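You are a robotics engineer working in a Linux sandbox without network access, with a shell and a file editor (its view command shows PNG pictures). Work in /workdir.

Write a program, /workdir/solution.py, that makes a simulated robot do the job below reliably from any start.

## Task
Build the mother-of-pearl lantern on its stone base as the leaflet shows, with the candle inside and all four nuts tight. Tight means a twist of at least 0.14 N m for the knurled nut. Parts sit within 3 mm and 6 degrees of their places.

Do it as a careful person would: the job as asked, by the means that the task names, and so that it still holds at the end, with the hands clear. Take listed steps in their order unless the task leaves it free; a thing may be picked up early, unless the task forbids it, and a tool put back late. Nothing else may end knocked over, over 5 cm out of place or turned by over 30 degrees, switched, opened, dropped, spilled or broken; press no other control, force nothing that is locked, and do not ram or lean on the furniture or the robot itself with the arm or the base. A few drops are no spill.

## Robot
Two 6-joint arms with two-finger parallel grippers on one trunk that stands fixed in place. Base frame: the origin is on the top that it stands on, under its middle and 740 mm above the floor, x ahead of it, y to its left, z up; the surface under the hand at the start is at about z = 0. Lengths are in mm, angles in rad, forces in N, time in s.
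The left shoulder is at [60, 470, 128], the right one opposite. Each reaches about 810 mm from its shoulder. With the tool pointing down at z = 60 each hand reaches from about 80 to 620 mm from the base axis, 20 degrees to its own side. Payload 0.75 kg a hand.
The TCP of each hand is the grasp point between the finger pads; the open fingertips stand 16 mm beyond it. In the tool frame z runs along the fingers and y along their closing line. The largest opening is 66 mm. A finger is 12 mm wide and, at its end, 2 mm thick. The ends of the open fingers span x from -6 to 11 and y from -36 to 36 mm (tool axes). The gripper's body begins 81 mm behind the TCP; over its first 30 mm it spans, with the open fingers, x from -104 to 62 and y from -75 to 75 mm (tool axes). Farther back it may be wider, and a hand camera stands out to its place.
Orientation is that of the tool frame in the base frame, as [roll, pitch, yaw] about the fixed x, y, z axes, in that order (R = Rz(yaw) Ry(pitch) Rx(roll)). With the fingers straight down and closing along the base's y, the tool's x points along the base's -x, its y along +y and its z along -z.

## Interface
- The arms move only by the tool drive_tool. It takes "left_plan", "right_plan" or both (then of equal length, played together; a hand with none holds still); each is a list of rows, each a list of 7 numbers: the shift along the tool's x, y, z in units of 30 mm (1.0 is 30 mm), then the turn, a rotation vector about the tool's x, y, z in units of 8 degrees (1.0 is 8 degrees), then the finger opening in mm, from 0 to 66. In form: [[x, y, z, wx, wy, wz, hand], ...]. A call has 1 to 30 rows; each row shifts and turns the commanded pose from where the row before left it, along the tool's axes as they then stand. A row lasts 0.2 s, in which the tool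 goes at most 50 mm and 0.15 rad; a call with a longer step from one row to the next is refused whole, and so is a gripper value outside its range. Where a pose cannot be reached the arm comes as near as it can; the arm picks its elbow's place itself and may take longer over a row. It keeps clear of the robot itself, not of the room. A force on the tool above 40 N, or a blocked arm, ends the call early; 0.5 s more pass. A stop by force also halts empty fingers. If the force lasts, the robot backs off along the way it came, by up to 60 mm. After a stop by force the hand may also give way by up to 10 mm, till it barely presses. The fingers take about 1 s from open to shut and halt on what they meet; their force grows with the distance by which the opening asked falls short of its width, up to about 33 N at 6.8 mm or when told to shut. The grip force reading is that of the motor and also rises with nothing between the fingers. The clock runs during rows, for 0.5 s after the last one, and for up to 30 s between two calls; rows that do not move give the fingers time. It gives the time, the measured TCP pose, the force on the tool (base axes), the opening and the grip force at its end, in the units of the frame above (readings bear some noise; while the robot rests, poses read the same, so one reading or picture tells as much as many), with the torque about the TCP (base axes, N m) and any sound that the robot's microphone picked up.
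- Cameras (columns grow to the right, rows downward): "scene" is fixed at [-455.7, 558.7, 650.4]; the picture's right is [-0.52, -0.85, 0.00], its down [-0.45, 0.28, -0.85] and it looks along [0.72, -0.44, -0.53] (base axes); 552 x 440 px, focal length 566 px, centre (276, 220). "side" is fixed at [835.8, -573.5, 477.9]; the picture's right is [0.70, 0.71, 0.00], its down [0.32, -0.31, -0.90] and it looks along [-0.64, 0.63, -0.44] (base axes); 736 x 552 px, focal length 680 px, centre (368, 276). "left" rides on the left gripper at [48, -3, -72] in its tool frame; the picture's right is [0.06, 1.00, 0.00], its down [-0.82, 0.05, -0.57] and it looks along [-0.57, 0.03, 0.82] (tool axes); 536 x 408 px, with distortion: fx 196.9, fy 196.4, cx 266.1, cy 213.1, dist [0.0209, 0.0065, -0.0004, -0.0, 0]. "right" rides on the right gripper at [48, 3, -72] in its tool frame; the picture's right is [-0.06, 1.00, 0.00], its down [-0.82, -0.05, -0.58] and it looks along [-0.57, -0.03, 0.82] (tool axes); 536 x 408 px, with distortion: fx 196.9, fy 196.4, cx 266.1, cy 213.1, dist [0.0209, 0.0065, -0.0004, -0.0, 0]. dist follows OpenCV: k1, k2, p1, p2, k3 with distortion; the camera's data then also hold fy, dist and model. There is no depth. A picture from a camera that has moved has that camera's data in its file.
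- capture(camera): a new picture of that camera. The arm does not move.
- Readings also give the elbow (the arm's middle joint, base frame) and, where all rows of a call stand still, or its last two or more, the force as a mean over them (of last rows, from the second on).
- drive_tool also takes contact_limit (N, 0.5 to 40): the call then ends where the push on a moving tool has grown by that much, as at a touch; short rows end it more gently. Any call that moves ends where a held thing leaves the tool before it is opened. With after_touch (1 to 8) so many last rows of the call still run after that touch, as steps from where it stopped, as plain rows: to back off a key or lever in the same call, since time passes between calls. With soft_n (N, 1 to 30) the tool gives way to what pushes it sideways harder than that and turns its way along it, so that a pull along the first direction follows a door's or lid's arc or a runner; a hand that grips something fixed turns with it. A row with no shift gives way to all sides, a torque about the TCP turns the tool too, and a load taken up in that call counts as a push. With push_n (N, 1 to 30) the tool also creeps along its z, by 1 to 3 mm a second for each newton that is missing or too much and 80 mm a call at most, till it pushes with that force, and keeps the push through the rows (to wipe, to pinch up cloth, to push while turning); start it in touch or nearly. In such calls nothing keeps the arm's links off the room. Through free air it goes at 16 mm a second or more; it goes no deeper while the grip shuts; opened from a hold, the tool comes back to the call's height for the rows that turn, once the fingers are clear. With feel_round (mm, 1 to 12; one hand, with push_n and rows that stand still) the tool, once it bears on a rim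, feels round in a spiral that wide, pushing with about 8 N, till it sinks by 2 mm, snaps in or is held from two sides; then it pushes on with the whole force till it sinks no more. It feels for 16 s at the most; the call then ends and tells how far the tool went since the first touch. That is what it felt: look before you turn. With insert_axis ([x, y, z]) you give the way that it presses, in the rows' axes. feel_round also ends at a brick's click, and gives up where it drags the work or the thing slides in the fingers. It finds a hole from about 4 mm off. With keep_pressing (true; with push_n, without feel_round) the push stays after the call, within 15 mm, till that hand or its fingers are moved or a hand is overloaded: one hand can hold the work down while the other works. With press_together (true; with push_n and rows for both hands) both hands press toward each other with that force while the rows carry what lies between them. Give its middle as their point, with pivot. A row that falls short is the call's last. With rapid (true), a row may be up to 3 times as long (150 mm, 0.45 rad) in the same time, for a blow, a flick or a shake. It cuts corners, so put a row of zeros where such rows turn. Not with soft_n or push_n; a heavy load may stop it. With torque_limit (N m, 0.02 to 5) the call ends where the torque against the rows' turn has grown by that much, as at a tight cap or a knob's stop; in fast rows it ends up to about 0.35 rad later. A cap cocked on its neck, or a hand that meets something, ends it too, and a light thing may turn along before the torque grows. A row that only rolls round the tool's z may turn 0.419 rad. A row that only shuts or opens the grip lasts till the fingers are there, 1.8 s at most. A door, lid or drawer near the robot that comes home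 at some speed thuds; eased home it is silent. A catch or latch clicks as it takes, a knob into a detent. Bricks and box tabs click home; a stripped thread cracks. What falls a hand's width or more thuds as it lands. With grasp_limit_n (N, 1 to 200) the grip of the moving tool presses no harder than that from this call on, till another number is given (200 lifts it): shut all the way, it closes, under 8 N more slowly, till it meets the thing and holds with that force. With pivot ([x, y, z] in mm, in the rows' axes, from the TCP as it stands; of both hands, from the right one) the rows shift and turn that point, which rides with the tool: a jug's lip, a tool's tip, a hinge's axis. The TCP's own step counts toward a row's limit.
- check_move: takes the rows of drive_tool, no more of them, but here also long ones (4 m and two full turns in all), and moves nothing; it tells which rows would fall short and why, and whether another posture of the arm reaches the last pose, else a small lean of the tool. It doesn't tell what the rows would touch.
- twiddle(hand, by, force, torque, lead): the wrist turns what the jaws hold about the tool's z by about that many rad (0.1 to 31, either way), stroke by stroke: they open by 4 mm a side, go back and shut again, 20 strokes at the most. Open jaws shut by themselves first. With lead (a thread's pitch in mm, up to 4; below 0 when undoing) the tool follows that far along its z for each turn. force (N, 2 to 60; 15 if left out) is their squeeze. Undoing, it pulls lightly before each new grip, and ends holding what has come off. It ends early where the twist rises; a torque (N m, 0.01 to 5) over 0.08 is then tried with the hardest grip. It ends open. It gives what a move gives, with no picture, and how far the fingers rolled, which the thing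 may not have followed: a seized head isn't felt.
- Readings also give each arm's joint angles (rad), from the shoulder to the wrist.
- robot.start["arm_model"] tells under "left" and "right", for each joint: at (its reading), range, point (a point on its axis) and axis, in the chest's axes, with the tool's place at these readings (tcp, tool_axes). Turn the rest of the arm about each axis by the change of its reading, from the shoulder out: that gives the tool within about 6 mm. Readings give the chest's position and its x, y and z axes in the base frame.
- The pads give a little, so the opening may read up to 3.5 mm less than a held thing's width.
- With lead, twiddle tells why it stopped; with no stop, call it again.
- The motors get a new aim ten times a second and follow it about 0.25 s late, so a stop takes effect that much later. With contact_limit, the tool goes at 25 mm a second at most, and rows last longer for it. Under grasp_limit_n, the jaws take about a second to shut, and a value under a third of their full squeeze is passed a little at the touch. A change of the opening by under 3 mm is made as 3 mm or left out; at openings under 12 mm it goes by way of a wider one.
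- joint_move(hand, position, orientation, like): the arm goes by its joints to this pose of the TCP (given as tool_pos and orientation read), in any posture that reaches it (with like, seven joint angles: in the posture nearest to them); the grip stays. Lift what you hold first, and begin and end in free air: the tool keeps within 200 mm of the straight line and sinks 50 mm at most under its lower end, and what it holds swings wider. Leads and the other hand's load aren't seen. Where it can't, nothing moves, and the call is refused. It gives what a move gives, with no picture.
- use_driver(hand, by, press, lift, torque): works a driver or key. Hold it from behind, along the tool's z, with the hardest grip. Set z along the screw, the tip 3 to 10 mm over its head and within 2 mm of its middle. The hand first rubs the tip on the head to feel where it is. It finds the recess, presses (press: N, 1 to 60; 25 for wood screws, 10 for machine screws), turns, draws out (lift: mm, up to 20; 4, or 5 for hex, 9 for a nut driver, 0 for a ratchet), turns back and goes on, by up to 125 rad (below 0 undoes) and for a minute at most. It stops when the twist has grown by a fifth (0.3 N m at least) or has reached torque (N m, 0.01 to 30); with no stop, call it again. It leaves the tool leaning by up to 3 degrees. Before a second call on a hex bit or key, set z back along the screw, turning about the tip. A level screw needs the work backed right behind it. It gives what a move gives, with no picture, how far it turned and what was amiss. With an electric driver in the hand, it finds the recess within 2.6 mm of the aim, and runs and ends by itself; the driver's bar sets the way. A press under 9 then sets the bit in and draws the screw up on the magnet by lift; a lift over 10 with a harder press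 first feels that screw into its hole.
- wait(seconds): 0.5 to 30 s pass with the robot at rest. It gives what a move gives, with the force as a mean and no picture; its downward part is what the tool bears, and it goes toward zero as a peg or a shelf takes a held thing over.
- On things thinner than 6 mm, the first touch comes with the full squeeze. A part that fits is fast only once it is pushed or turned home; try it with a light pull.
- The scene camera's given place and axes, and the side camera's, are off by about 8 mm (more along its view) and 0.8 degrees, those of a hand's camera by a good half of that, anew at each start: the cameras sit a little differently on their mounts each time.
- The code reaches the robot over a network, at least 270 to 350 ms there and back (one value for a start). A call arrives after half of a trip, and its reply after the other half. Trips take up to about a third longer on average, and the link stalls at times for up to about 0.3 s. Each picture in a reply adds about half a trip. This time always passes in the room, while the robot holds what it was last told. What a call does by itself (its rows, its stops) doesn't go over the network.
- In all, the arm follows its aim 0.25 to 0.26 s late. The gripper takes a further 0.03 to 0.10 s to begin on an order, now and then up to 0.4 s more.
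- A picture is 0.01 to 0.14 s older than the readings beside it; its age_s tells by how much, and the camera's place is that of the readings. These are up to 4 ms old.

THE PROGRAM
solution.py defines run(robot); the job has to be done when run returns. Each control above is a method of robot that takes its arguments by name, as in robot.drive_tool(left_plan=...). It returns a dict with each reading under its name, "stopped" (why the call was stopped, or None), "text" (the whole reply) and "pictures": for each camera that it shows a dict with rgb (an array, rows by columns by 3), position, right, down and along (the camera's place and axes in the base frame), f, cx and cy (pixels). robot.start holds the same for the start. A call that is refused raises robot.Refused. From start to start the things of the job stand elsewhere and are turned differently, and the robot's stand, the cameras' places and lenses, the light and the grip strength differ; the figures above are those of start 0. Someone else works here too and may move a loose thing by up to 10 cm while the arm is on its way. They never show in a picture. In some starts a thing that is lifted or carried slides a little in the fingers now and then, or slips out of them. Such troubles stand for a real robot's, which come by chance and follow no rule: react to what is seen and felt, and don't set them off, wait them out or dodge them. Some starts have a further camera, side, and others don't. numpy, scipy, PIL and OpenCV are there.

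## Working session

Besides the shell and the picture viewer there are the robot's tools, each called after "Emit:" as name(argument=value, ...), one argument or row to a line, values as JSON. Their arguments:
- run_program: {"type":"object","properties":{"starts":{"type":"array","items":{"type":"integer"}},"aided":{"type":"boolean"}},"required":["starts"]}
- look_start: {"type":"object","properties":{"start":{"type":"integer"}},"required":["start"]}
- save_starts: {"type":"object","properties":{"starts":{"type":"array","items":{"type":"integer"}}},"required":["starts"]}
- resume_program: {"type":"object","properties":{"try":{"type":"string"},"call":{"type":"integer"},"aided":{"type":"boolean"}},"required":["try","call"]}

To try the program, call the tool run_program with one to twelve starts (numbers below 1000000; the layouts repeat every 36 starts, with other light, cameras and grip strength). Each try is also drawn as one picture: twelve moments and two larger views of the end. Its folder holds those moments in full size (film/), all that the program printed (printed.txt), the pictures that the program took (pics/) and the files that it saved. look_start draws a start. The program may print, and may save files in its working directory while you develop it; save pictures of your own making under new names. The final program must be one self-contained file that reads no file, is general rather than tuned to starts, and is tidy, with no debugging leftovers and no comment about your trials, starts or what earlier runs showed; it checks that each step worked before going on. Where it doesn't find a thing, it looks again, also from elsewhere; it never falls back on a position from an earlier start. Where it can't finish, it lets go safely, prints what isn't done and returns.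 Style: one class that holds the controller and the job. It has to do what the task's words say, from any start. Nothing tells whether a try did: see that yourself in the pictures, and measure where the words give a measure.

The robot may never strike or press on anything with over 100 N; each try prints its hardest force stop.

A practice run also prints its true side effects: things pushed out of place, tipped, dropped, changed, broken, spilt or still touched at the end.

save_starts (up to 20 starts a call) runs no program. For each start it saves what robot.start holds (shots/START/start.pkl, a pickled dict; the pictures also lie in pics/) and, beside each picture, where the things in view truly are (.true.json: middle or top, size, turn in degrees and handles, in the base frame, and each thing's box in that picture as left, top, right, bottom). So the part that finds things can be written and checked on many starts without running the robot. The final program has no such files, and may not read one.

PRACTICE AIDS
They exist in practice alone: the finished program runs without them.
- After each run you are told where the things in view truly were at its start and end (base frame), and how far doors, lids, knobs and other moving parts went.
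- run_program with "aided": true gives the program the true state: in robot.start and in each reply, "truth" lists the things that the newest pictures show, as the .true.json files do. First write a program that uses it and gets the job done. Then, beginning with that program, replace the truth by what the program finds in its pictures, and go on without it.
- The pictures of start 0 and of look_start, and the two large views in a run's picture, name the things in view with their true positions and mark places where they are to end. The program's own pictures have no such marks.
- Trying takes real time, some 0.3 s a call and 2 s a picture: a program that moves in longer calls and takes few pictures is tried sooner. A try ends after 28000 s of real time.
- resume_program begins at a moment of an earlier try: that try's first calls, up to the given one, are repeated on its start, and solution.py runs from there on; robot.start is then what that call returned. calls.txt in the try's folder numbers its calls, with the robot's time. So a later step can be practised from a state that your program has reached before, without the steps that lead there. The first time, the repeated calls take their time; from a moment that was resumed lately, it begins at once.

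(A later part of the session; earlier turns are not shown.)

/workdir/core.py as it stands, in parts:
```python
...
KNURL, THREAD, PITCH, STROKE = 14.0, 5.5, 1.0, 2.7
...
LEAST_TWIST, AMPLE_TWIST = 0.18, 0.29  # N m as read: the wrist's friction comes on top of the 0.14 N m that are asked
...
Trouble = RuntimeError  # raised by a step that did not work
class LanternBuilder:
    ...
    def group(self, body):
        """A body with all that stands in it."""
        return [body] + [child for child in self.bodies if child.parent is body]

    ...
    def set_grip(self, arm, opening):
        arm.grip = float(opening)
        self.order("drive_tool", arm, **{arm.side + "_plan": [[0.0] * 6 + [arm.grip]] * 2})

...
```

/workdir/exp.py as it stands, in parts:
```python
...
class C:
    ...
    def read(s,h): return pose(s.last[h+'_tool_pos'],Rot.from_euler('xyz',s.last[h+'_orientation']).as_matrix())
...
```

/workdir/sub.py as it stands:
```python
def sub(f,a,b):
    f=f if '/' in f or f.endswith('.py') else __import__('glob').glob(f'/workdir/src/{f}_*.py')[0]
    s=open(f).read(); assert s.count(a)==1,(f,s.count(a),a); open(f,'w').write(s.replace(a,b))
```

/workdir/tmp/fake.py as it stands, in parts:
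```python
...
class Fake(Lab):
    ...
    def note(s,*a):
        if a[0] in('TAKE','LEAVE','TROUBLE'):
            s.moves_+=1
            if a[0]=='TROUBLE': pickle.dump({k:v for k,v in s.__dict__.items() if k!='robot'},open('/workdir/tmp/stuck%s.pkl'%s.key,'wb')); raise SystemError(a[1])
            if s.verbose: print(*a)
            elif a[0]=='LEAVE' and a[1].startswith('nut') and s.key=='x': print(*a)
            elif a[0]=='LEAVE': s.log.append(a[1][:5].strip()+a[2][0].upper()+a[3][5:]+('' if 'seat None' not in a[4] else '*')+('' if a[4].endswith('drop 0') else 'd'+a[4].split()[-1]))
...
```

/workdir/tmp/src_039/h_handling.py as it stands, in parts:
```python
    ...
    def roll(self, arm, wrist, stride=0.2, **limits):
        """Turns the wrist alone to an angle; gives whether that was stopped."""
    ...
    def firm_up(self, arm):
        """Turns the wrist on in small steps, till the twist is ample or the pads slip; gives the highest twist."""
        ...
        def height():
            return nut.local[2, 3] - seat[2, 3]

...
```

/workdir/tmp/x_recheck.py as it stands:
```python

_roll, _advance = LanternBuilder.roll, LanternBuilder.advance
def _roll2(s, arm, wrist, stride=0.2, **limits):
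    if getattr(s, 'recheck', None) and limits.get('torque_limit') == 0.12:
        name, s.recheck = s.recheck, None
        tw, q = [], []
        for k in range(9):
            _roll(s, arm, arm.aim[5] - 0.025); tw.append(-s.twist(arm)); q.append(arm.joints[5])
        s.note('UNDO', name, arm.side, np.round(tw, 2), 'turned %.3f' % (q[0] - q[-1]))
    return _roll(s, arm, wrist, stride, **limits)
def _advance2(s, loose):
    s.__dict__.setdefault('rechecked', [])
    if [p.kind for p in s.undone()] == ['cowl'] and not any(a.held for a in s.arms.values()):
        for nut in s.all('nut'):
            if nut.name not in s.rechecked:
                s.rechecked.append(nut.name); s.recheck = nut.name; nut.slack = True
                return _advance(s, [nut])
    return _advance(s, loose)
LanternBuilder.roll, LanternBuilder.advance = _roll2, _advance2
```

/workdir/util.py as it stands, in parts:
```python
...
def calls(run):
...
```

```bash
cd /workdir && sed -n '418,464p;510,541p' runs/040_start296/printed.txt | cut -c1-130; python - <<'E'
import sys; sys.path.insert(0,'/workdir')
from util import *
st,cs=calls('040_start296')
for n in range(1026,1046):
    name,kw,o=cs[n-1]
    if name!='capture': print(n,name,len(kw.get('left_plan',[])),o['left_tool_pos'],o['left_torque'],o['left_ft_force'],o['left_joint angles'][-1],(o['stopped'] or '')[:150])
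E
```

```text
 956 LEAVE nut 3 left tilt -0 [380.  38. 145.] seat 2 q [-0.95  0.68  0.75  0.05  1.71 -2.7 ] cost 2.5 drop 0
 962   to 13.5: (1.4 -1.7 8.4 | -0.1 -0.2 0.4) share 0.54 (-0.1 -0.0 0.4 | -0.1 -0.2 0.0)
 964   to 13.5: (1.5 2.6 8.7 | 0.4 -1.3 -0.2) share 0.57 (0.1 -0.0 -0.2 | -0.0 0.6 0.0)
 966   to 13.5: (-0.3 0.2 17.9 | -0.3 1.0 -0.1) share 0.65 (0.0 -0.0 -0.1 | 0.0 -0.3 0.0)
 968   to 4.0: (0.5 0.0 5.3 | 0.1 -1.2 -0.1) share 0.61 (-0.8 -0.0 -0.8 | 0.0 1.7 0.0)
 969   roll 2.70 -> 2.688 20.6 [8.4, -12.0, 16.3] twist 0.03 
 970   pull 3.5 [-16.4, 23.2, -10.7] rise -0.1
 971   pull 5.5 [-13.7, 16.7, -25.0] rise 0.2
 973   pulled (1.5 1.1 4.3 | -0.8 1.1 157.3)
 976 left (-0.2 0.1 5.4 | 2.4 -0.4 -106.5) share 0.67
 981   nut at 5.3 share 0.73 [ -0.7   2.3 -23.6] base (332.5 -1.8 0.0 | 0.0 0.0 -2.3)
 983   nut at 5.4 share 0.79 [-2.2  2.2 -1.7] base (332.4 -1.7 0.0 | 0.0 0.0 -2.3)
 985   nut at 5.5 share 0.77 [-0.8 -0.2  4.8] base (332.4 -1.7 0.0 | 0.0 0.0 -2.3)
 987   nut at 5.5 share 0.76 [-0.7 -0.2  4.9] base (332.4 -1.7 0.0 | 0.0 0.0 -2.3)
 989   nut at 5.4 share 0.83 [-1.7  0.4 -4.1] base (332.4 -1.7 0.0 | 0.0 0.0 -2.3)
 991   nut at 5.5 share 0.73 [-0.6  0.3  2.6] base (332.4 -1.8 0.0 | 0.0 0.0 -2.3)
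 994   roll 2.70 -> 2.691 20.6 [5.2, -5.3, 1.6] twist 0.06 
 996   roll -2.70 -> -2.691 35.7 [8.1, -12.5, 5.5] twist 0.00 
 997   nut at 4.6 share 0.78 [ 1.4  1.  -0.7] base (332.6 0.1 0.0 | 0.0 0.0 -1.2)
 999   nut at 4.6 share 0.69 [-2.3  1.1  1.8] base (332.6 0.1 0.0 | 0.0 0.0 -1.1)
1001   nut at 4.6 share 0.79 [-2.   1.   2.7] base (332.7 0.1 0.0 | 0.0 0.0 -1.2)
1003   nut at 4.7 share 0.68 [-1.7  0.6  4.3] base (332.6 -0.0 0.0 | 0.0 0.0 -1.2)
1005   nut at 4.8 share 0.77 [-0.3 -0.7  4.2] base (332.7 -0.1 0.0 | 0.0 0.0 -1.2)
1007   nut at 4.7 share 0.75 [ 0.   1.4 -4.3] base (332.7 0.1 0.0 | 0.0 0.0 -1.2)
1012   roll 2.70 -> 2.693 20.6 [-10.3, 16.3, -8.5] twist 0.03 
1014   roll -2.70 -> -2.691 35.7 [2.8, -3.9, -1.6] twist -0.03 
1015   nut at 3.8 share 0.78 [ 0.4 -0.3  2.8] base (332.9 -0.2 0.0 | 0.0 0.0 -1.4)
1018   roll 2.70 -> 2.691 20.3 [0.9, -0.6, -0.1] twist 0.02 
1020   roll -2.70 -> -2.690 36.4 [-10.9, 15.9, -8.6] twist -0.03 
1021   nut at 2.8 share 0.77 [0.1 0.6 0.8] base (333.3 0.2 0.0 | 0.0 0.0 -1.0)
1024   roll 2.70 -> 2.695 20.3 [-4.2, 6.5, -0.1] twist -0.01 
1026   roll -2.70 -> -2.691 36.4 [11.4, -16.4, 6.0] twist 0.01 
1027   nut at 2.1 share 0.73 [-0.2  1.   0.7] base (333.3 0.8 0.0 | 0.0 0.0 -0.7)
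1030   roll 2.70 -> 0.763 18.9 [6.7, -10.3, 5.9] twist -0.06 STOP
1032   roll 0.79 -> 0.777 18.9 [-4.9, 4.9, 0.0] twist 0.16 
1033   roll 0.81 -> 0.801 18.9 [-14.7, 18.8, -6.7] twist 0.19 
1034   roll 0.84 -> 0.824 18.9 [-16.7, 22.6, -10.9] twist 0.20 
1035   roll 0.86 -> 0.846 18.9 [-11.3, 14.4, -4.0] twist 0.23 
1036   roll 0.89 -> 0.869 18.9 [-18.6, 25.8, -10.1] twist 0.17 
1037   roll 0.91 -> 0.894 18.9 [-20.2, 27.4, -9.9] twist 0.19 
1038   roll 0.94 -> 0.922 18.9 [7.9, -13.6, 8.2] twist 0.24 
1039   roll 0.96 -> 0.942 18.9 [-4.1, 3.4, -0.5] twist 0.25 
1040   roll 0.99 -> 0.969 18.9 [12.7, -19.3, 13.0] twist 0.30 
1041   roll 1.01 -> 0.990 18.9 [-4.1, 4.7, -0.4] twist 0.30 
1042   roll 1.04 -> 1.014 18.9 [12.5, -20.1, 12.7] twist 0.32 
1044   roll -2.70 -> -2.693 35.7 [-11.5, 15.2, -7.9] twist -0.03 
1045   tight at 1.4, twist 0.293 base (333.2 3.3 0.0 | 0.0 0.0 -0.7)
1115   nut at 1.7 share 0.78 [  1.7  -0.1 -25.4] base (333.4 2.7 0.0 | 0.0 0.0 -0.7)
1117   nut at 1.7 share 0.74 [-0.6  0.9  2.6] base (333.4 2.9 0.0 | 0.0 0.0 -0.7)
1120   roll -2.73 -> -2.719 20.6 [14.0, -17.6, 15.0] twist -0.05 
1121   roll -2.75 -> -2.745 20.6 [0.0, 2.0, 1.8] twist -0.08 
1122   roll -2.78 -> -2.770 20.6 [4.9, -7.3, 4.8] twist -0.01 
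1123   roll -2.80 -> -2.794 20.6 [6.7, -7.3, 7.0] twist -0.03 
1124   roll -2.83 -> -2.817 20.6 [0.6, 0.4, 1.1] twist -0.07 
1125   roll -2.85 -> -2.843 20.6 [6.3, -6.4, 6.7] twist -0.06 
1126   roll -2.88 -> -2.868 20.6 [-6.0, 9.5, 0.9] twist -0.07 
1127   roll -2.90 -> -2.892 20.6 [11.0, -13.5, 12.9] twist -0.11 
1128   roll -2.93 -> -2.920 20.6 [3.8, -4.3, 4.8] twist -0.07 
1128 UNDO nut 3 left [0.05 0.08 0.01 0.03 0.07 0.06 0.07 0.11 0.07] turned 0.201
1129   roll 2.70 -> 2.691 20.6 [7.3, -8.9, 6.1] twist 0.02 
1131   roll -2.70 -> -2.695 35.7 [8.1, -10.3, 6.3] twist -0.01 
1132   nut at 0.8 share 0.65 [-0.3  1.3 -0.5] base (333.4 3.3 0.0 | 0.0 0.0 -0.5)
1135   roll 2.70 -> -0.749 20.3 [9.1, -13.8, 8.8] twist -0.19 STOP
1137   roll -0.72 -> -0.740 20.3 [-11.4, 14.3, -5.6] twist 0.26 
1138   roll -0.70 -> -0.716 20.3 [-3.9, 3.7, -0.5] twist 0.28 
1139   roll -0.67 -> -0.693 20.3 [-9.4, 11.2, -3.3] twist 0.26 
1140   roll -0.65 -> -0.668 20.3 [-17.7, 22.7, -9.9] twist 0.28 
1141   roll -0.62 -> -0.641 20.3 [-9.9, 12.6, -4.7] twist 0.30 
1142   roll -0.60 -> -0.616 20.3 [1.4, -2.4, -0.5] twist 0.24 
1143   roll -0.57 -> -0.590 20.3 [-16.7, 22.2, -10.7] twist 0.13 
1144   roll -0.55 -> -0.569 20.6 [5.6, -8.7, 5.1] twist 0.23 
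1145   roll -0.52 -> -0.545 20.6 [-16.6, 20.7, -7.3] twist 0.28 
1146   roll -0.50 -> -0.517 20.6 [-16.6, 20.6, -9.2] twist 0.28 
1147   roll -0.47 -> -0.496 20.6 [-11.9, 16.0, -5.4] twist 0.25 
1148   roll -0.45 -> -0.468 20.6 [-18.6, 22.9, -10.3] twist 0.32 
1149   roll -0.42 -> -0.450 20.6 [-11.8, 15.3, -4.8] twist 0.30 
1150   roll -0.40 -> -0.422 20.6 [-2.8, 2.3, -0.1] twist 0.34 
1152   roll -2.70 -> -2.697 35.7 [-3.5, 4.4, -4.1] twist -0.05 
1153   tight at 0.4, twist 0.304 base (333.6 3.8 0.0 | 0.0 0.0 -0.0)
1026 drive_tool 28 [375.9, 50.4, 167.7] [0.31, 0.12, 0.02] [11.4, -16.4, 6.0] 2.691 
1028 drive_tool 1 [375.3, 50.7, 162.6] [0.29, 0.13, -0.03] [13.9, -20.0, 6.8] 2.697 
1029 drive_tool 2 [376.5, 51.3, 161.4] [0.24, 0.18, -0.01] [9.9, -12.1, -0.4] 2.698 
1030 drive_tool 27 [374.4, 51.9, 160.9] [0.27, 0.07, -0.06] [6.7, -10.3, 5.9] -0.763 stopped in row 18 (left hand): the torque grew by the amount asked; the commanded pose is now the measured one
1031 joint_move 0 [374.5, 51.7, 161.0] [-0.25, -0.43, -0.04] [-12.7, 17.1, -5.7] -0.759 
1032 drive_tool 1 [374.5, 51.8, 160.9] [-0.08, -0.34, 0.13] [-4.9, 4.9, 0.0] -0.777 
1033 drive_tool 1 [374.5, 51.7, 161.0] [-0.2, -0.42, 0.16] [-14.7, 18.8, -6.7] -0.801 
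1034 drive_tool 1 [374.5, 51.7, 161.0] [-0.24, -0.39, 0.17] [-16.7, 22.6, -10.9] -0.824 
1035 drive_tool 1 [374.5, 51.8, 161.0] [-0.18, -0.36, 0.2] [-11.3, 14.4, -4.0] -0.846 
1036 drive_tool 1 [374.5, 51.7, 161.1] [-0.24, -0.48, 0.13] [-18.6, 25.8, -10.1] -0.869 
1037 drive_tool 1 [374.5, 51.6, 161.1] [-0.31, -0.49, 0.15] [-20.2, 27.4, -9.9] -0.894 
1038 drive_tool 1 [374.4, 51.8, 161.0] [0.34, -0.21, 0.22] [7.9, -13.6, 8.2] -0.922 
1039 drive_tool 1 [374.4, 51.8, 161.0] [-0.07, -0.46, 0.21] [-4.1, 3.4, -0.5] -0.942 
1040 drive_tool 1 [374.3, 51.9, 160.9] [0.43, -0.04, 0.29] [12.7, -19.3, 13.0] -0.969 
1041 drive_tool 1 [374.4, 51.8, 161.0] [-0.04, -0.47, 0.26] [-4.1, 4.7, -0.4] -0.99 
1042 drive_tool 1 [374.3, 51.9, 160.9] [0.45, -0.02, 0.32] [12.5, -20.1, 12.7] -1.014 
1043 drive_tool 2 [373.9, 51.4, 161.3] [0.16, 0.21, -0.01] [13.7, -19.8, 11.1] -1.037 
1044 drive_tool 19 [373.6, 51.7, 162.5] [-0.24, -0.15, -0.04] [-11.5, 15.2, -7.9] 2.693 
```

```bash
cd /workdir && cat > tmp/tights.py <<'E'
import re,glob,sys,numpy as np
rows=[]; allop=[]
for d in sorted(glob.glob('runs/0[234]*_start*')):
    if int(d[5:8])<int(sys.argv[1]): continue
    L=open(d+'/printed.txt').read().splitlines(); w=None; k=0
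    for i,l in enumerate(L):
        m=re.search(r'gripped ([\d.]+) of 22',l)
        if m: w=float(m.group(1))
        m=re.match(r'\s*(\d+)\s+roll 2.70 -> ([-\d.]+) ([\d.]+) ',l)
        if m: last=(float(m.group(2)),float(m.group(3)),i); allop.append(float(m.group(3))-w)
        m=re.match(r'\s*(\d+)\s+tight at ([-\d.]+), twist ([\d.]+)',l)
        if m:
            k+=1
            if k>4: break
            ops=[float(x) for s in L[last[2]:i] for x in re.findall(r'roll [-\d.]+ -> [-\d.]+ ([\d.]+) ',s) if float(x)<30]
            rows.append((d[5:],int(m.group(1)),float(m.group(2)),float(m.group(3)),w,last[1],len(ops)-1,last[0]))
a=np.array([r[2:] for r in rows]); print(len(a))
P=[0,1,5,25,50,75,95,99,100]
print('height',np.percentile(a[:,0],P).round(2)); print('twist',np.percentile(a[:,1],P).round(2)); print('width',np.percentile(a[:,2],P).round(2)); print('opening',np.percentile(a[:,3],P).round(2)); print('steps',np.percentile(a[:,4],P).round(2))
print('all strokes opening-width',len(allop),np.percentile(allop,P).round(2))
print(np.unique(a[:,3],return_counts=True))
for r in rows:
    if r[2]>1.15 or r[5]<19.8 or r[3]<0.26: print(r)
E
python tmp/tights.py 28; grep -n "KNURL\b.*=\|OUTWARD.*=\|THREAD.*=\|STROKE.*=" src/b_shapes.py; grep -n "^def grasps" -A14 src/b_shapes.py
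```

```text
273:KNURL, THREAD, PITCH, STROKE = 14.0, 5.5, 1.0, 2.7
274:OUTWARD = 0.5  # a stretched arm gives way more easily inward, so a stroke begins with the wrist this far beyond the rod
259:def grasps(point, width, tilts, gap=7.0, ahead=2.0, beyond=0.0, axes=shift()):
260-    """Ways to hold a part across its y: a place on the pads (ahead of and beyond the TCP) comes to a point of it."""
261-    return [Record(tool=axes @ shift(*point) @ spin(1, np.pi - tilt * DEG) @ shift(-ahead, 0, -beyond), width=width,
262-                   opening=min(width + 2 * gap, 66.0), cost=cost, give=0) for tilt, cost in tilts.items()]
263-
264-
265-def turns_about_z(count):
266-    return [spin(2, k * 2 * np.pi / count) for k in range(count)]
267-
268-
269-POST_FOOT, POST_TOP, FRAME_TOP = 31.0, 135.0, 145.0
270-PLATES = ("panel", "pane")
271-
272-# A nut: the height of its knurl, the thread's length and pitch, and the wrist's turn to either side in a stroke.
273-KNURL, THREAD, PITCH, STROKE = 14.0, 5.5, 1.0, 2.7Traceback (most recent call last):
  File "/workdir/tmp/tights.py", line 10, in <module>
    if m: last=(float(m.group(2)),float(m.group(3)),i); allop.append(float(m.group(3))-w)
                                                                     ~~~~~~~~~~~~~~~~~^~
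TypeError: unsupported operand type(s) for -: 'float' and 'NoneType'
```

```bash
cd /workdir && sed -i 's/w=None; k=0/w=20.6; k=0/' tmp/tights.py && python tmp/tights.py 28
```

```text
316
height [-0.1   0.    0.1   0.4   0.6   0.72  1.    1.19  1.4 ]
twist [0.19 0.22 0.24 0.26 0.29 0.3  0.31 0.32 0.33]
width [20.2 20.3 20.3 20.5 20.5 20.6 20.8 20.9 21. ]
opening [18.9 20.2 20.3 20.5 20.6 20.7 20.9 20.9 21.1]
steps [ 4.  4.  4.  6.  8. 12. 20. 20. 20.]
all strokes opening-width 2681 [-20.8   -0.52  -0.3    0.     0.     0.1    0.3    0.4    0.7 ]
(array([18.9, 20.1, 20.2, 20.3, 20.4, 20.5, 20.6, 20.7, 20.8, 20.9, 21. ,
       21.1]), array([ 1,  1,  4, 11, 33, 76, 75, 59, 35, 19,  1,  1]))
('028_start181', 741, 0.7, 0.251, 20.7, 20.4, 5, -2.332)
('028_start181', 834, 0.1, 0.259, 20.7, 20.4, 4, -2.283)
('028_start182', 796, 0.9, 0.252, 20.5, 20.5, 5, -2.515)
('028_start182', 880, 0.9, 0.252, 20.5, 20.5, 5, -2.217)
('028_start182', 984, 0.9, 0.259, 20.5, 20.5, 4, -2.293)
('028_start183', 788, 0.6, 0.257, 20.3, 20.3, 10, -2.192)
('028_start183', 878, 0.8, 0.257, 20.3, 20.3, 10, -2.34)
('028_start183', 993, 1.1, 0.251, 20.5, 20.5, 12, -2.33)
('028_start186', 779, 0.6, 0.257, 20.5, 20.5, 4, -2.477)
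('028_start186', 976, 0.6, 0.253, 20.5, 20.5, 5, -2.562)
('028_start186', 1066, 0.4, 0.258, 20.5, 20.2, 4, -2.206)
('028_start187', 787, 0.4, 0.253, 20.5, 20.8, 7, -2.468)
('028_start187', 1084, 0.9, 0.237, 20.8, 20.5, 14, -2.325)
('028_start192', 618, 0.5, 0.238, 20.4, 20.7, 14, -2.475)
('028_start192', 838, 0.9, 0.232, 20.7, 20.7, 14, -2.426)
('028_start192', 964, 1.2, 0.253, 20.4, 20.7, 7, -2.545)
('028_start194', 713, 0.6, 0.256, 20.5, 20.5, 4, -2.34)
('028_start194', 816, 0.9, 0.255, 20.5, 20.5, 10, -2.262)
('028_start194', 1084, 0.9, 0.253, 20.2, 20.5, 4, -2.393)
('028_start202', 777, 1.0, 0.24, 20.5, 20.5, 14, -2.501)
('028_start202', 867, 0.6, 0.257, 20.5, 20.5, 5, -2.382)
('028_start202', 985, 0.6, 0.258, 20.5, 20.9, 4, -2.625)
('028_start205', 664, 1.2, 0.25, 20.5, 20.9, 4, -2.37)
('028_start205', 753, 1.2, 0.251, 20.5, 20.9, 5, -2.368)
('028_start205', 846, 1.1, 0.253, 20.5, 20.9, 10, -2.349)
('028_start205', 936, 1.1, 0.254, 20.5, 20.9, 7, -2.243)
('028_start214', 808, 0.7, 0.252, 20.6, 20.6, 6, -2.442)
('028_start214', 988, 0.8, 0.259, 20.6, 20.6, 6, -2.021)
('028_start214', 1076, 0.9, 0.255, 20.6, 20.6, 6, -2.47)
('028_start215', 784, 0.3, 0.255, 20.7, 20.7, 4, -2.009)
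('029_start198', 651, 1.0, 0.25, 20.4, 20.7, 7, -2.464)
('029_start198', 878, 0.7, 0.254, 20.7, 20.7, 7, -2.41)
('029_start216', 737, 0.5, 0.244, 20.6, 20.6, 14, -2.391)
('029_start216', 850, 0.5, 0.257, 20.6, 20.6, 11, -1.874)
('029_start216', 983, 0.2, 0.226, 20.6, 20.8, 14, -1.848)
('029_start216', 1087, 0.7, 0.259, 20.6, 20.6, 10, -1.457)
('029_start217', 761, 0.2, 0.258, 20.5, 20.5, 6, -2.489)
('029_start217', 853, 0.7, 0.256, 20.4, 20.4, 5, -2.491)
('029_start218', 645, 0.2, 0.259, 20.5, 20.4, 7, -2.391)
('029_start218', 945, 0.9, 0.257, 20.5, 20.5, 5, -2.313)
('029_start219', 767, 0.8, 0.252, 20.5, 20.7, 7, -2.3)
('029_start219', 893, 0.9, 0.248, 20.5, 20.7, 14, -2.419)
('029_start219', 1008, 0.9, 0.227, 20.5, 20.7, 14, -2.665)
('029_start219', 1099, 0.6, 0.251, 20.7, 20.7, 4, -2.039)
('029_start221', 681, 0.3, 0.257, 20.6, 20.6, 5, -2.22)
('029_start221', 787, 0.7, 0.25, 20.6, 20.3, 7, -2.618)
('029_start221', 1000, 0.3, 0.256, 20.6, 20.6, 4, -2.412)
('029_start222', 964, 0.9, 0.251, 20.8, 20.8, 8, -2.513)
('029_start223', 776, 0.9, 0.257, 20.6, 20.4, 5, -2.267)
('029_start223', 870, 0.8, 0.255, 20.4, 20.4, 5, -2.478)
('029_start224', 716, 0.7, 0.256, 20.5, 20.8, 7, -2.286)
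('029_start224', 821, 0.5, 0.233, 20.5, 20.8, 14, -1.962)
('029_start224', 961, 0.5, 0.246, 20.8, 20.8, 14, -2.557)
('029_start224', 1094, 0.2, 0.23, 20.8, 21.0, 14, -2.143)
('029_start225', 881, 0.6, 0.251, 20.5, 20.5, 6, -2.393)
('029_start225', 988, 0.6, 0.257, 20.5, 20.5, 7, -2.388)
('029_start225', 1097, 0.3, 0.254, 20.5, 20.5, 5, 0.087)
('029_start226', 916, 1.0, 0.251, 20.7, 20.7, 8, -2.166)
('032_start224', 1232, 0.2, 0.245, 20.6, 20.8, 20, -2.571)
('032_start224', 1474, 0.7, 0.221, 20.6, 20.8, 20, -2.616)
('032_start224', 2045, 0.5, 0.187, 20.6, 20.8, 20, -2.644)
('033_start227', 1006, 1.1, 0.25, 20.4, 20.7, 20, -2.684)
('033_start227', 1165, 0.9, 0.246, 20.4, 20.7, 20, -2.655)
('033_start227', 1328, 0.8, 0.25, 20.7, 20.7, 20, -2.484)
('033_start228', 759, 0.1, 0.248, 20.5, 20.9, 20, -2.651)
('033_start228', 951, 0.7, 0.234, 20.5, 20.9, 20, -2.653)
('033_start228', 1324, 0.4, 0.215, 20.9, 20.9, 20, -2.583)
('033_start229', 1064, 0.6, 0.255, 20.8, 20.5, 20, -2.669)
('033_start232', 796, 0.6, 0.251, 20.4, 20.6, 20, -2.667)
('033_start232', 956, 0.4, 0.259, 20.6, 20.9, 20, -2.641)
('033_start232', 1135, 0.6, 0.231, 20.6, 20.9, 20, -2.597)
('033_start236', 747, 0.6, 0.254, 20.6, 20.6, 20, -2.655)
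('033_start237', 941, 0.5, 0.248, 20.7, 20.7, 20, -2.597)
('035_start247', 901, 0.5, 0.252, 20.5, 20.6, 20, -2.601)
('038_start273', 1138, 0.8, 0.246, 20.6, 20.6, 20, -2.698)
('038_start275', 1288, 0.5, 0.247, 20.9, 20.9, 20, -2.66)
('038_start278', 783, 0.6, 0.256, 20.6, 20.7, 20, -2.653)
('038_start278', 967, 0.6, 0.242, 20.8, 20.8, 20, -2.543)
('038_start278', 1127, 0.5, 0.21, 20.8, 20.8, 20, -2.642)
('038_start278', 1287, 0.9, 0.217, 20.8, 20.8, 20, -2.45)
('040_start296', 1045, 1.4, 0.293, 20.6, 18.9, 11, 0.763)
```

```bash
cd /workdir && cat > tmp/seqs.py <<'E'
import re,glob,sys,numpy as np
low=[]; after=[]; odd=[]
for d in sorted(glob.glob('runs/0[34]*_start*')):
    if int(d[5:8])<int(sys.argv[1]): continue
    L=open(d+'/printed.txt').read().splitlines(); w=20.6; seq=[]; k=0; inloop=False
    for i,l in enumerate(L):
        m=re.search(r'gripped ([\d.]+) of 22',l)
        if m: w=float(m.group(1)); seq=[]; inloop=False
        m=re.search(r'nut at ([-\d.]+)',l)
        if m: inloop=True; h=float(m.group(1))
        m=re.match(r'\s*(\d+)\s+roll 2.70 -> ([-\d.]+) ([\d.]+) .*twist ([-\d.]+) (STOP)?',l)
        if m and inloop:
            seq.append([h,float(m.group(2))+2.7,bool(m.group(5)),[],float(m.group(4))])
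            if float(m.group(3))-w<-0.5: low.append((d[5:],m.group(1),h,round(float(m.group(3))-w,1)))
        elif inloop and seq:
            m=re.match(r'\s*(\d+)\s+roll ([-\d.]+) -> [-\d.]+ ([\d.]+) .*twist ([-\d.]+)',l)
            if m and float(m.group(3))<30: seq[-1][3].append(float(m.group(4)))
        if 'tight at' in l:
            k+=1
            if k<=4:
                tw=[max([sum(s[3][max(j-4,0):j])/4 for j in range(1,len(s[3])+1)],default=0) for s in seq]
                first=[j for j,t in enumerate(tw) if t>0.18][0]
                after+=[(s[1],s[2]) for s in seq[first+1:]]
                if any(s[1]>1.0 for s in seq[first+1:]): odd.append((d[5:],l.split()[0],[(s[0],round(s[1],1),round(t,2)) for s,t in zip(seq[first:],tw[first:])]))
            seq=[]; inloop=False
a=np.array(after); print(len(a),np.percentile(a[:,0],[0,25,50,75,90,95,100]).round(2),'unstopped',(a[:,1]==0).sum())
for o in odd: print(o)
print(low)
E
python tmp/seqs.py 32
```

```text
126 [-0.07  0.04  0.06  0.11  0.15  0.19  0.34] unstopped 0
[('033_start229', '1229', 5.5, -20.5), ('033_start231', '678', 2.4, -0.6), ('033_start231', '688', 1.7, -0.6), ('033_start231', '842', 0.4, -20.6), ('033_start231', '1038', 4.1, -1.5), ('033_start233', '851', 5.3, -1.4), ('033_start236', '811', 4.1, -0.6), ('035_start253', '1008', 5.1, -1.5), ('036_start260', '1106', 5.6, -2.0), ('036_start260', '1114', 4.7, -1.4), ('036_start260', '1134', 3.1, -1.5), ('036_start261', '1011', 0.9, -20.8), ('036_start266', '721', 5.6, -1.6), ('040_start296', '1030', 2.1, -1.7), ('040_start298', '734', 4.9, -1.7), ('040_start298', '742', 4.0, -2.0), ('040_start301', '717', 5.3, -1.8), ('040_start302', '989', 5.4, -1.9)]
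```

```bash
cd /workdir && python - <<'E'
from sub import sub
sub('h','''        """Turns a nut down its rod, stroke by stroke, until the twist is ample or as high as the pads can bring it."""
''','''        """Turns a nut down its rod, stroke by stroke, until the twist is ample or as high as the pads can bring it.

        The nut counts as tight only once a new grip has met that twist right at the beginning of its stroke.
        """
''')
sub('h','''        firm_strokes = 0
        for _ in range(16):
''','''        firm = []  # the high twists since the nut last turned freely
        for _ in range(20):
''')
sub('h','''            if abs(arm.opening - nut.width) > 2.5:
                self.set_grip(arm, hold.grasp.opening)
                raise Trouble("the fingers did not get the nut on its rod")
            twist = self.roll(arm, STROKE, 0.2 if height() > 1.6 else 0.07, torque_limit=0.12) and self.firm_up(arm)
''','''            spare = arm.opening - hold.grasp.width
            if not -2.5 < spare < 1.5:
                self.set_grip(arm, hold.grasp.opening)
                self.note("  SAGGED", spare)  # DEV
                if -4.5 < spare < 0:  # the fingers taper: the hand has sagged, and their tips might rub on the frame
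                    continue
                raise Trouble("the fingers did not get the nut on its rod")
            stopped = self.roll(arm, STROKE, 0.2 if height() > 1.6 else 0.07, torque_limit=0.12)
            if arm.joints[5] > 1 - STROKE:
                firm = []
            twist = stopped and self.firm_up(arm)
            if twist > LEAST_TWIST:
                firm.append(twist)
''')
sub('h','''            firm_strokes += twist > LEAST_TWIST
            if (twist > AMPLE_TWIST or firm_strokes >= 3) and height() < 2.5:
''','''            if len(firm) > 1 and (len(firm) > 2 or max(firm) > AMPLE_TWIST) and height() < 2.5:
''')
E
grep -n "def screw_down" -A62 src/h_handling.py | grep -v "# DEV"; awk 'length>120 && !/# DEV/' src/*.py | wc -l; python mk.py dev tmp/x_recheck.py && python -c "import solution" && rm -rf __pycache__
```

```text
235:    def screw_down(self, nut):
236-        """Turns a nut down its rod, stroke by stroke, until the twist is ample or as high as the pads can bring it.
237-
238-        The nut counts as tight only once a new grip has met that twist right at the beginning of its stroke.
239-        """
240-        stations = [station for station in self.free_seats(nut, self.obstacles(nut)) if station.seat == nut.seat]
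241-        holds = [hold for station in stations for hold in self.holds_at(station)]
242-        if not holds:
243-            raise Trouble("no hand gets at a nut on its rod")
244-        hold = min(holds, key=lambda hold: hold.cost)
245-        arm, seat = hold.arm, hold.station.local
246-
247-        def height():
248-            return nut.local[2, 3] - seat[2, 3]
249-
250-        def tool(rise=0.0):
251-            knurl = self.pose(self.base) @ shift(*nut.local[:3, 3]) @ shift(z=KNURL + rise)
252-            return knurl @ hold.like @ shift(z=-KNURL) @ hold.grasp.tool @ shift(OUTWARD, 0, -0.5)
253-
254-        self.call_on(arm)
255-        self.travel(arm, tool(25), hold.grasp.opening)
256-        arm.clear_above = tool(25)[2, 3]
257-        self.look(arm)
258-        self.confirm_base()
259-        firm = []  # the high twists since the nut last turned freely
260-        for _ in range(20):
261-            for tries, enough in enumerate((0.9, 0.9, 0.9, 1.2, 1.5, 2.0)):
262-                miss = step_of(inv(tool()) @ self.pose(arm))
264-                if (abs(miss[:3]) < [enough, 2 * enough, 3.2]).all():
265-                    break
266-                self.glide(arm, tool(), 5, again=tries > 0)
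267-                self.look(arm)
268-            self.relax(arm)
269-            self.set_grip(arm, 0)
270-            spare = arm.opening - hold.grasp.width
271-            if not -2.5 < spare < 1.5:
272-                self.set_grip(arm, hold.grasp.opening)
274-                if -4.5 < spare < 0:  # the fingers taper: the hand has sagged, and their tips might rub on the frame
275-                    continue
276-                raise Trouble("the fingers did not get the nut on its rod")
277-            stopped = self.roll(arm, STROKE, 0.2 if height() > 1.6 else 0.07, torque_limit=0.12)
278-            if arm.joints[5] > 1 - STROKE:
279-                firm = []
280-            twist = stopped and self.firm_up(arm)
281-            if twist > LEAST_TWIST:
282-                firm.append(twist)
283-            sunk = max(height() - PITCH * (arm.joints[5] + STROKE) / (2 * np.pi), 0)
284-            self.set_grip(arm, hold.grasp.opening)
285-            self.locate(nut, self.base, self.pose(self.base) @ seat @ shift(z=sunk), [0.3, 0.3, 0.5, 0.5, 0.5, 0])
286-            self.roll(arm, -STROKE)
287-            self.look(arm, dragged=True)
288-            self.confirm_base()
289-            if len(firm) > 1 and (len(firm) > 2 or max(firm) > AMPLE_TWIST) and height() < 2.5:
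290-                nut.slack = False
292-                return self.withdraw(arm, arm.clear_above)
293-        raise Trouble("a nut does not come tight")
294-
295-    # ---- the job
296-
297-    def start(self):
0
```

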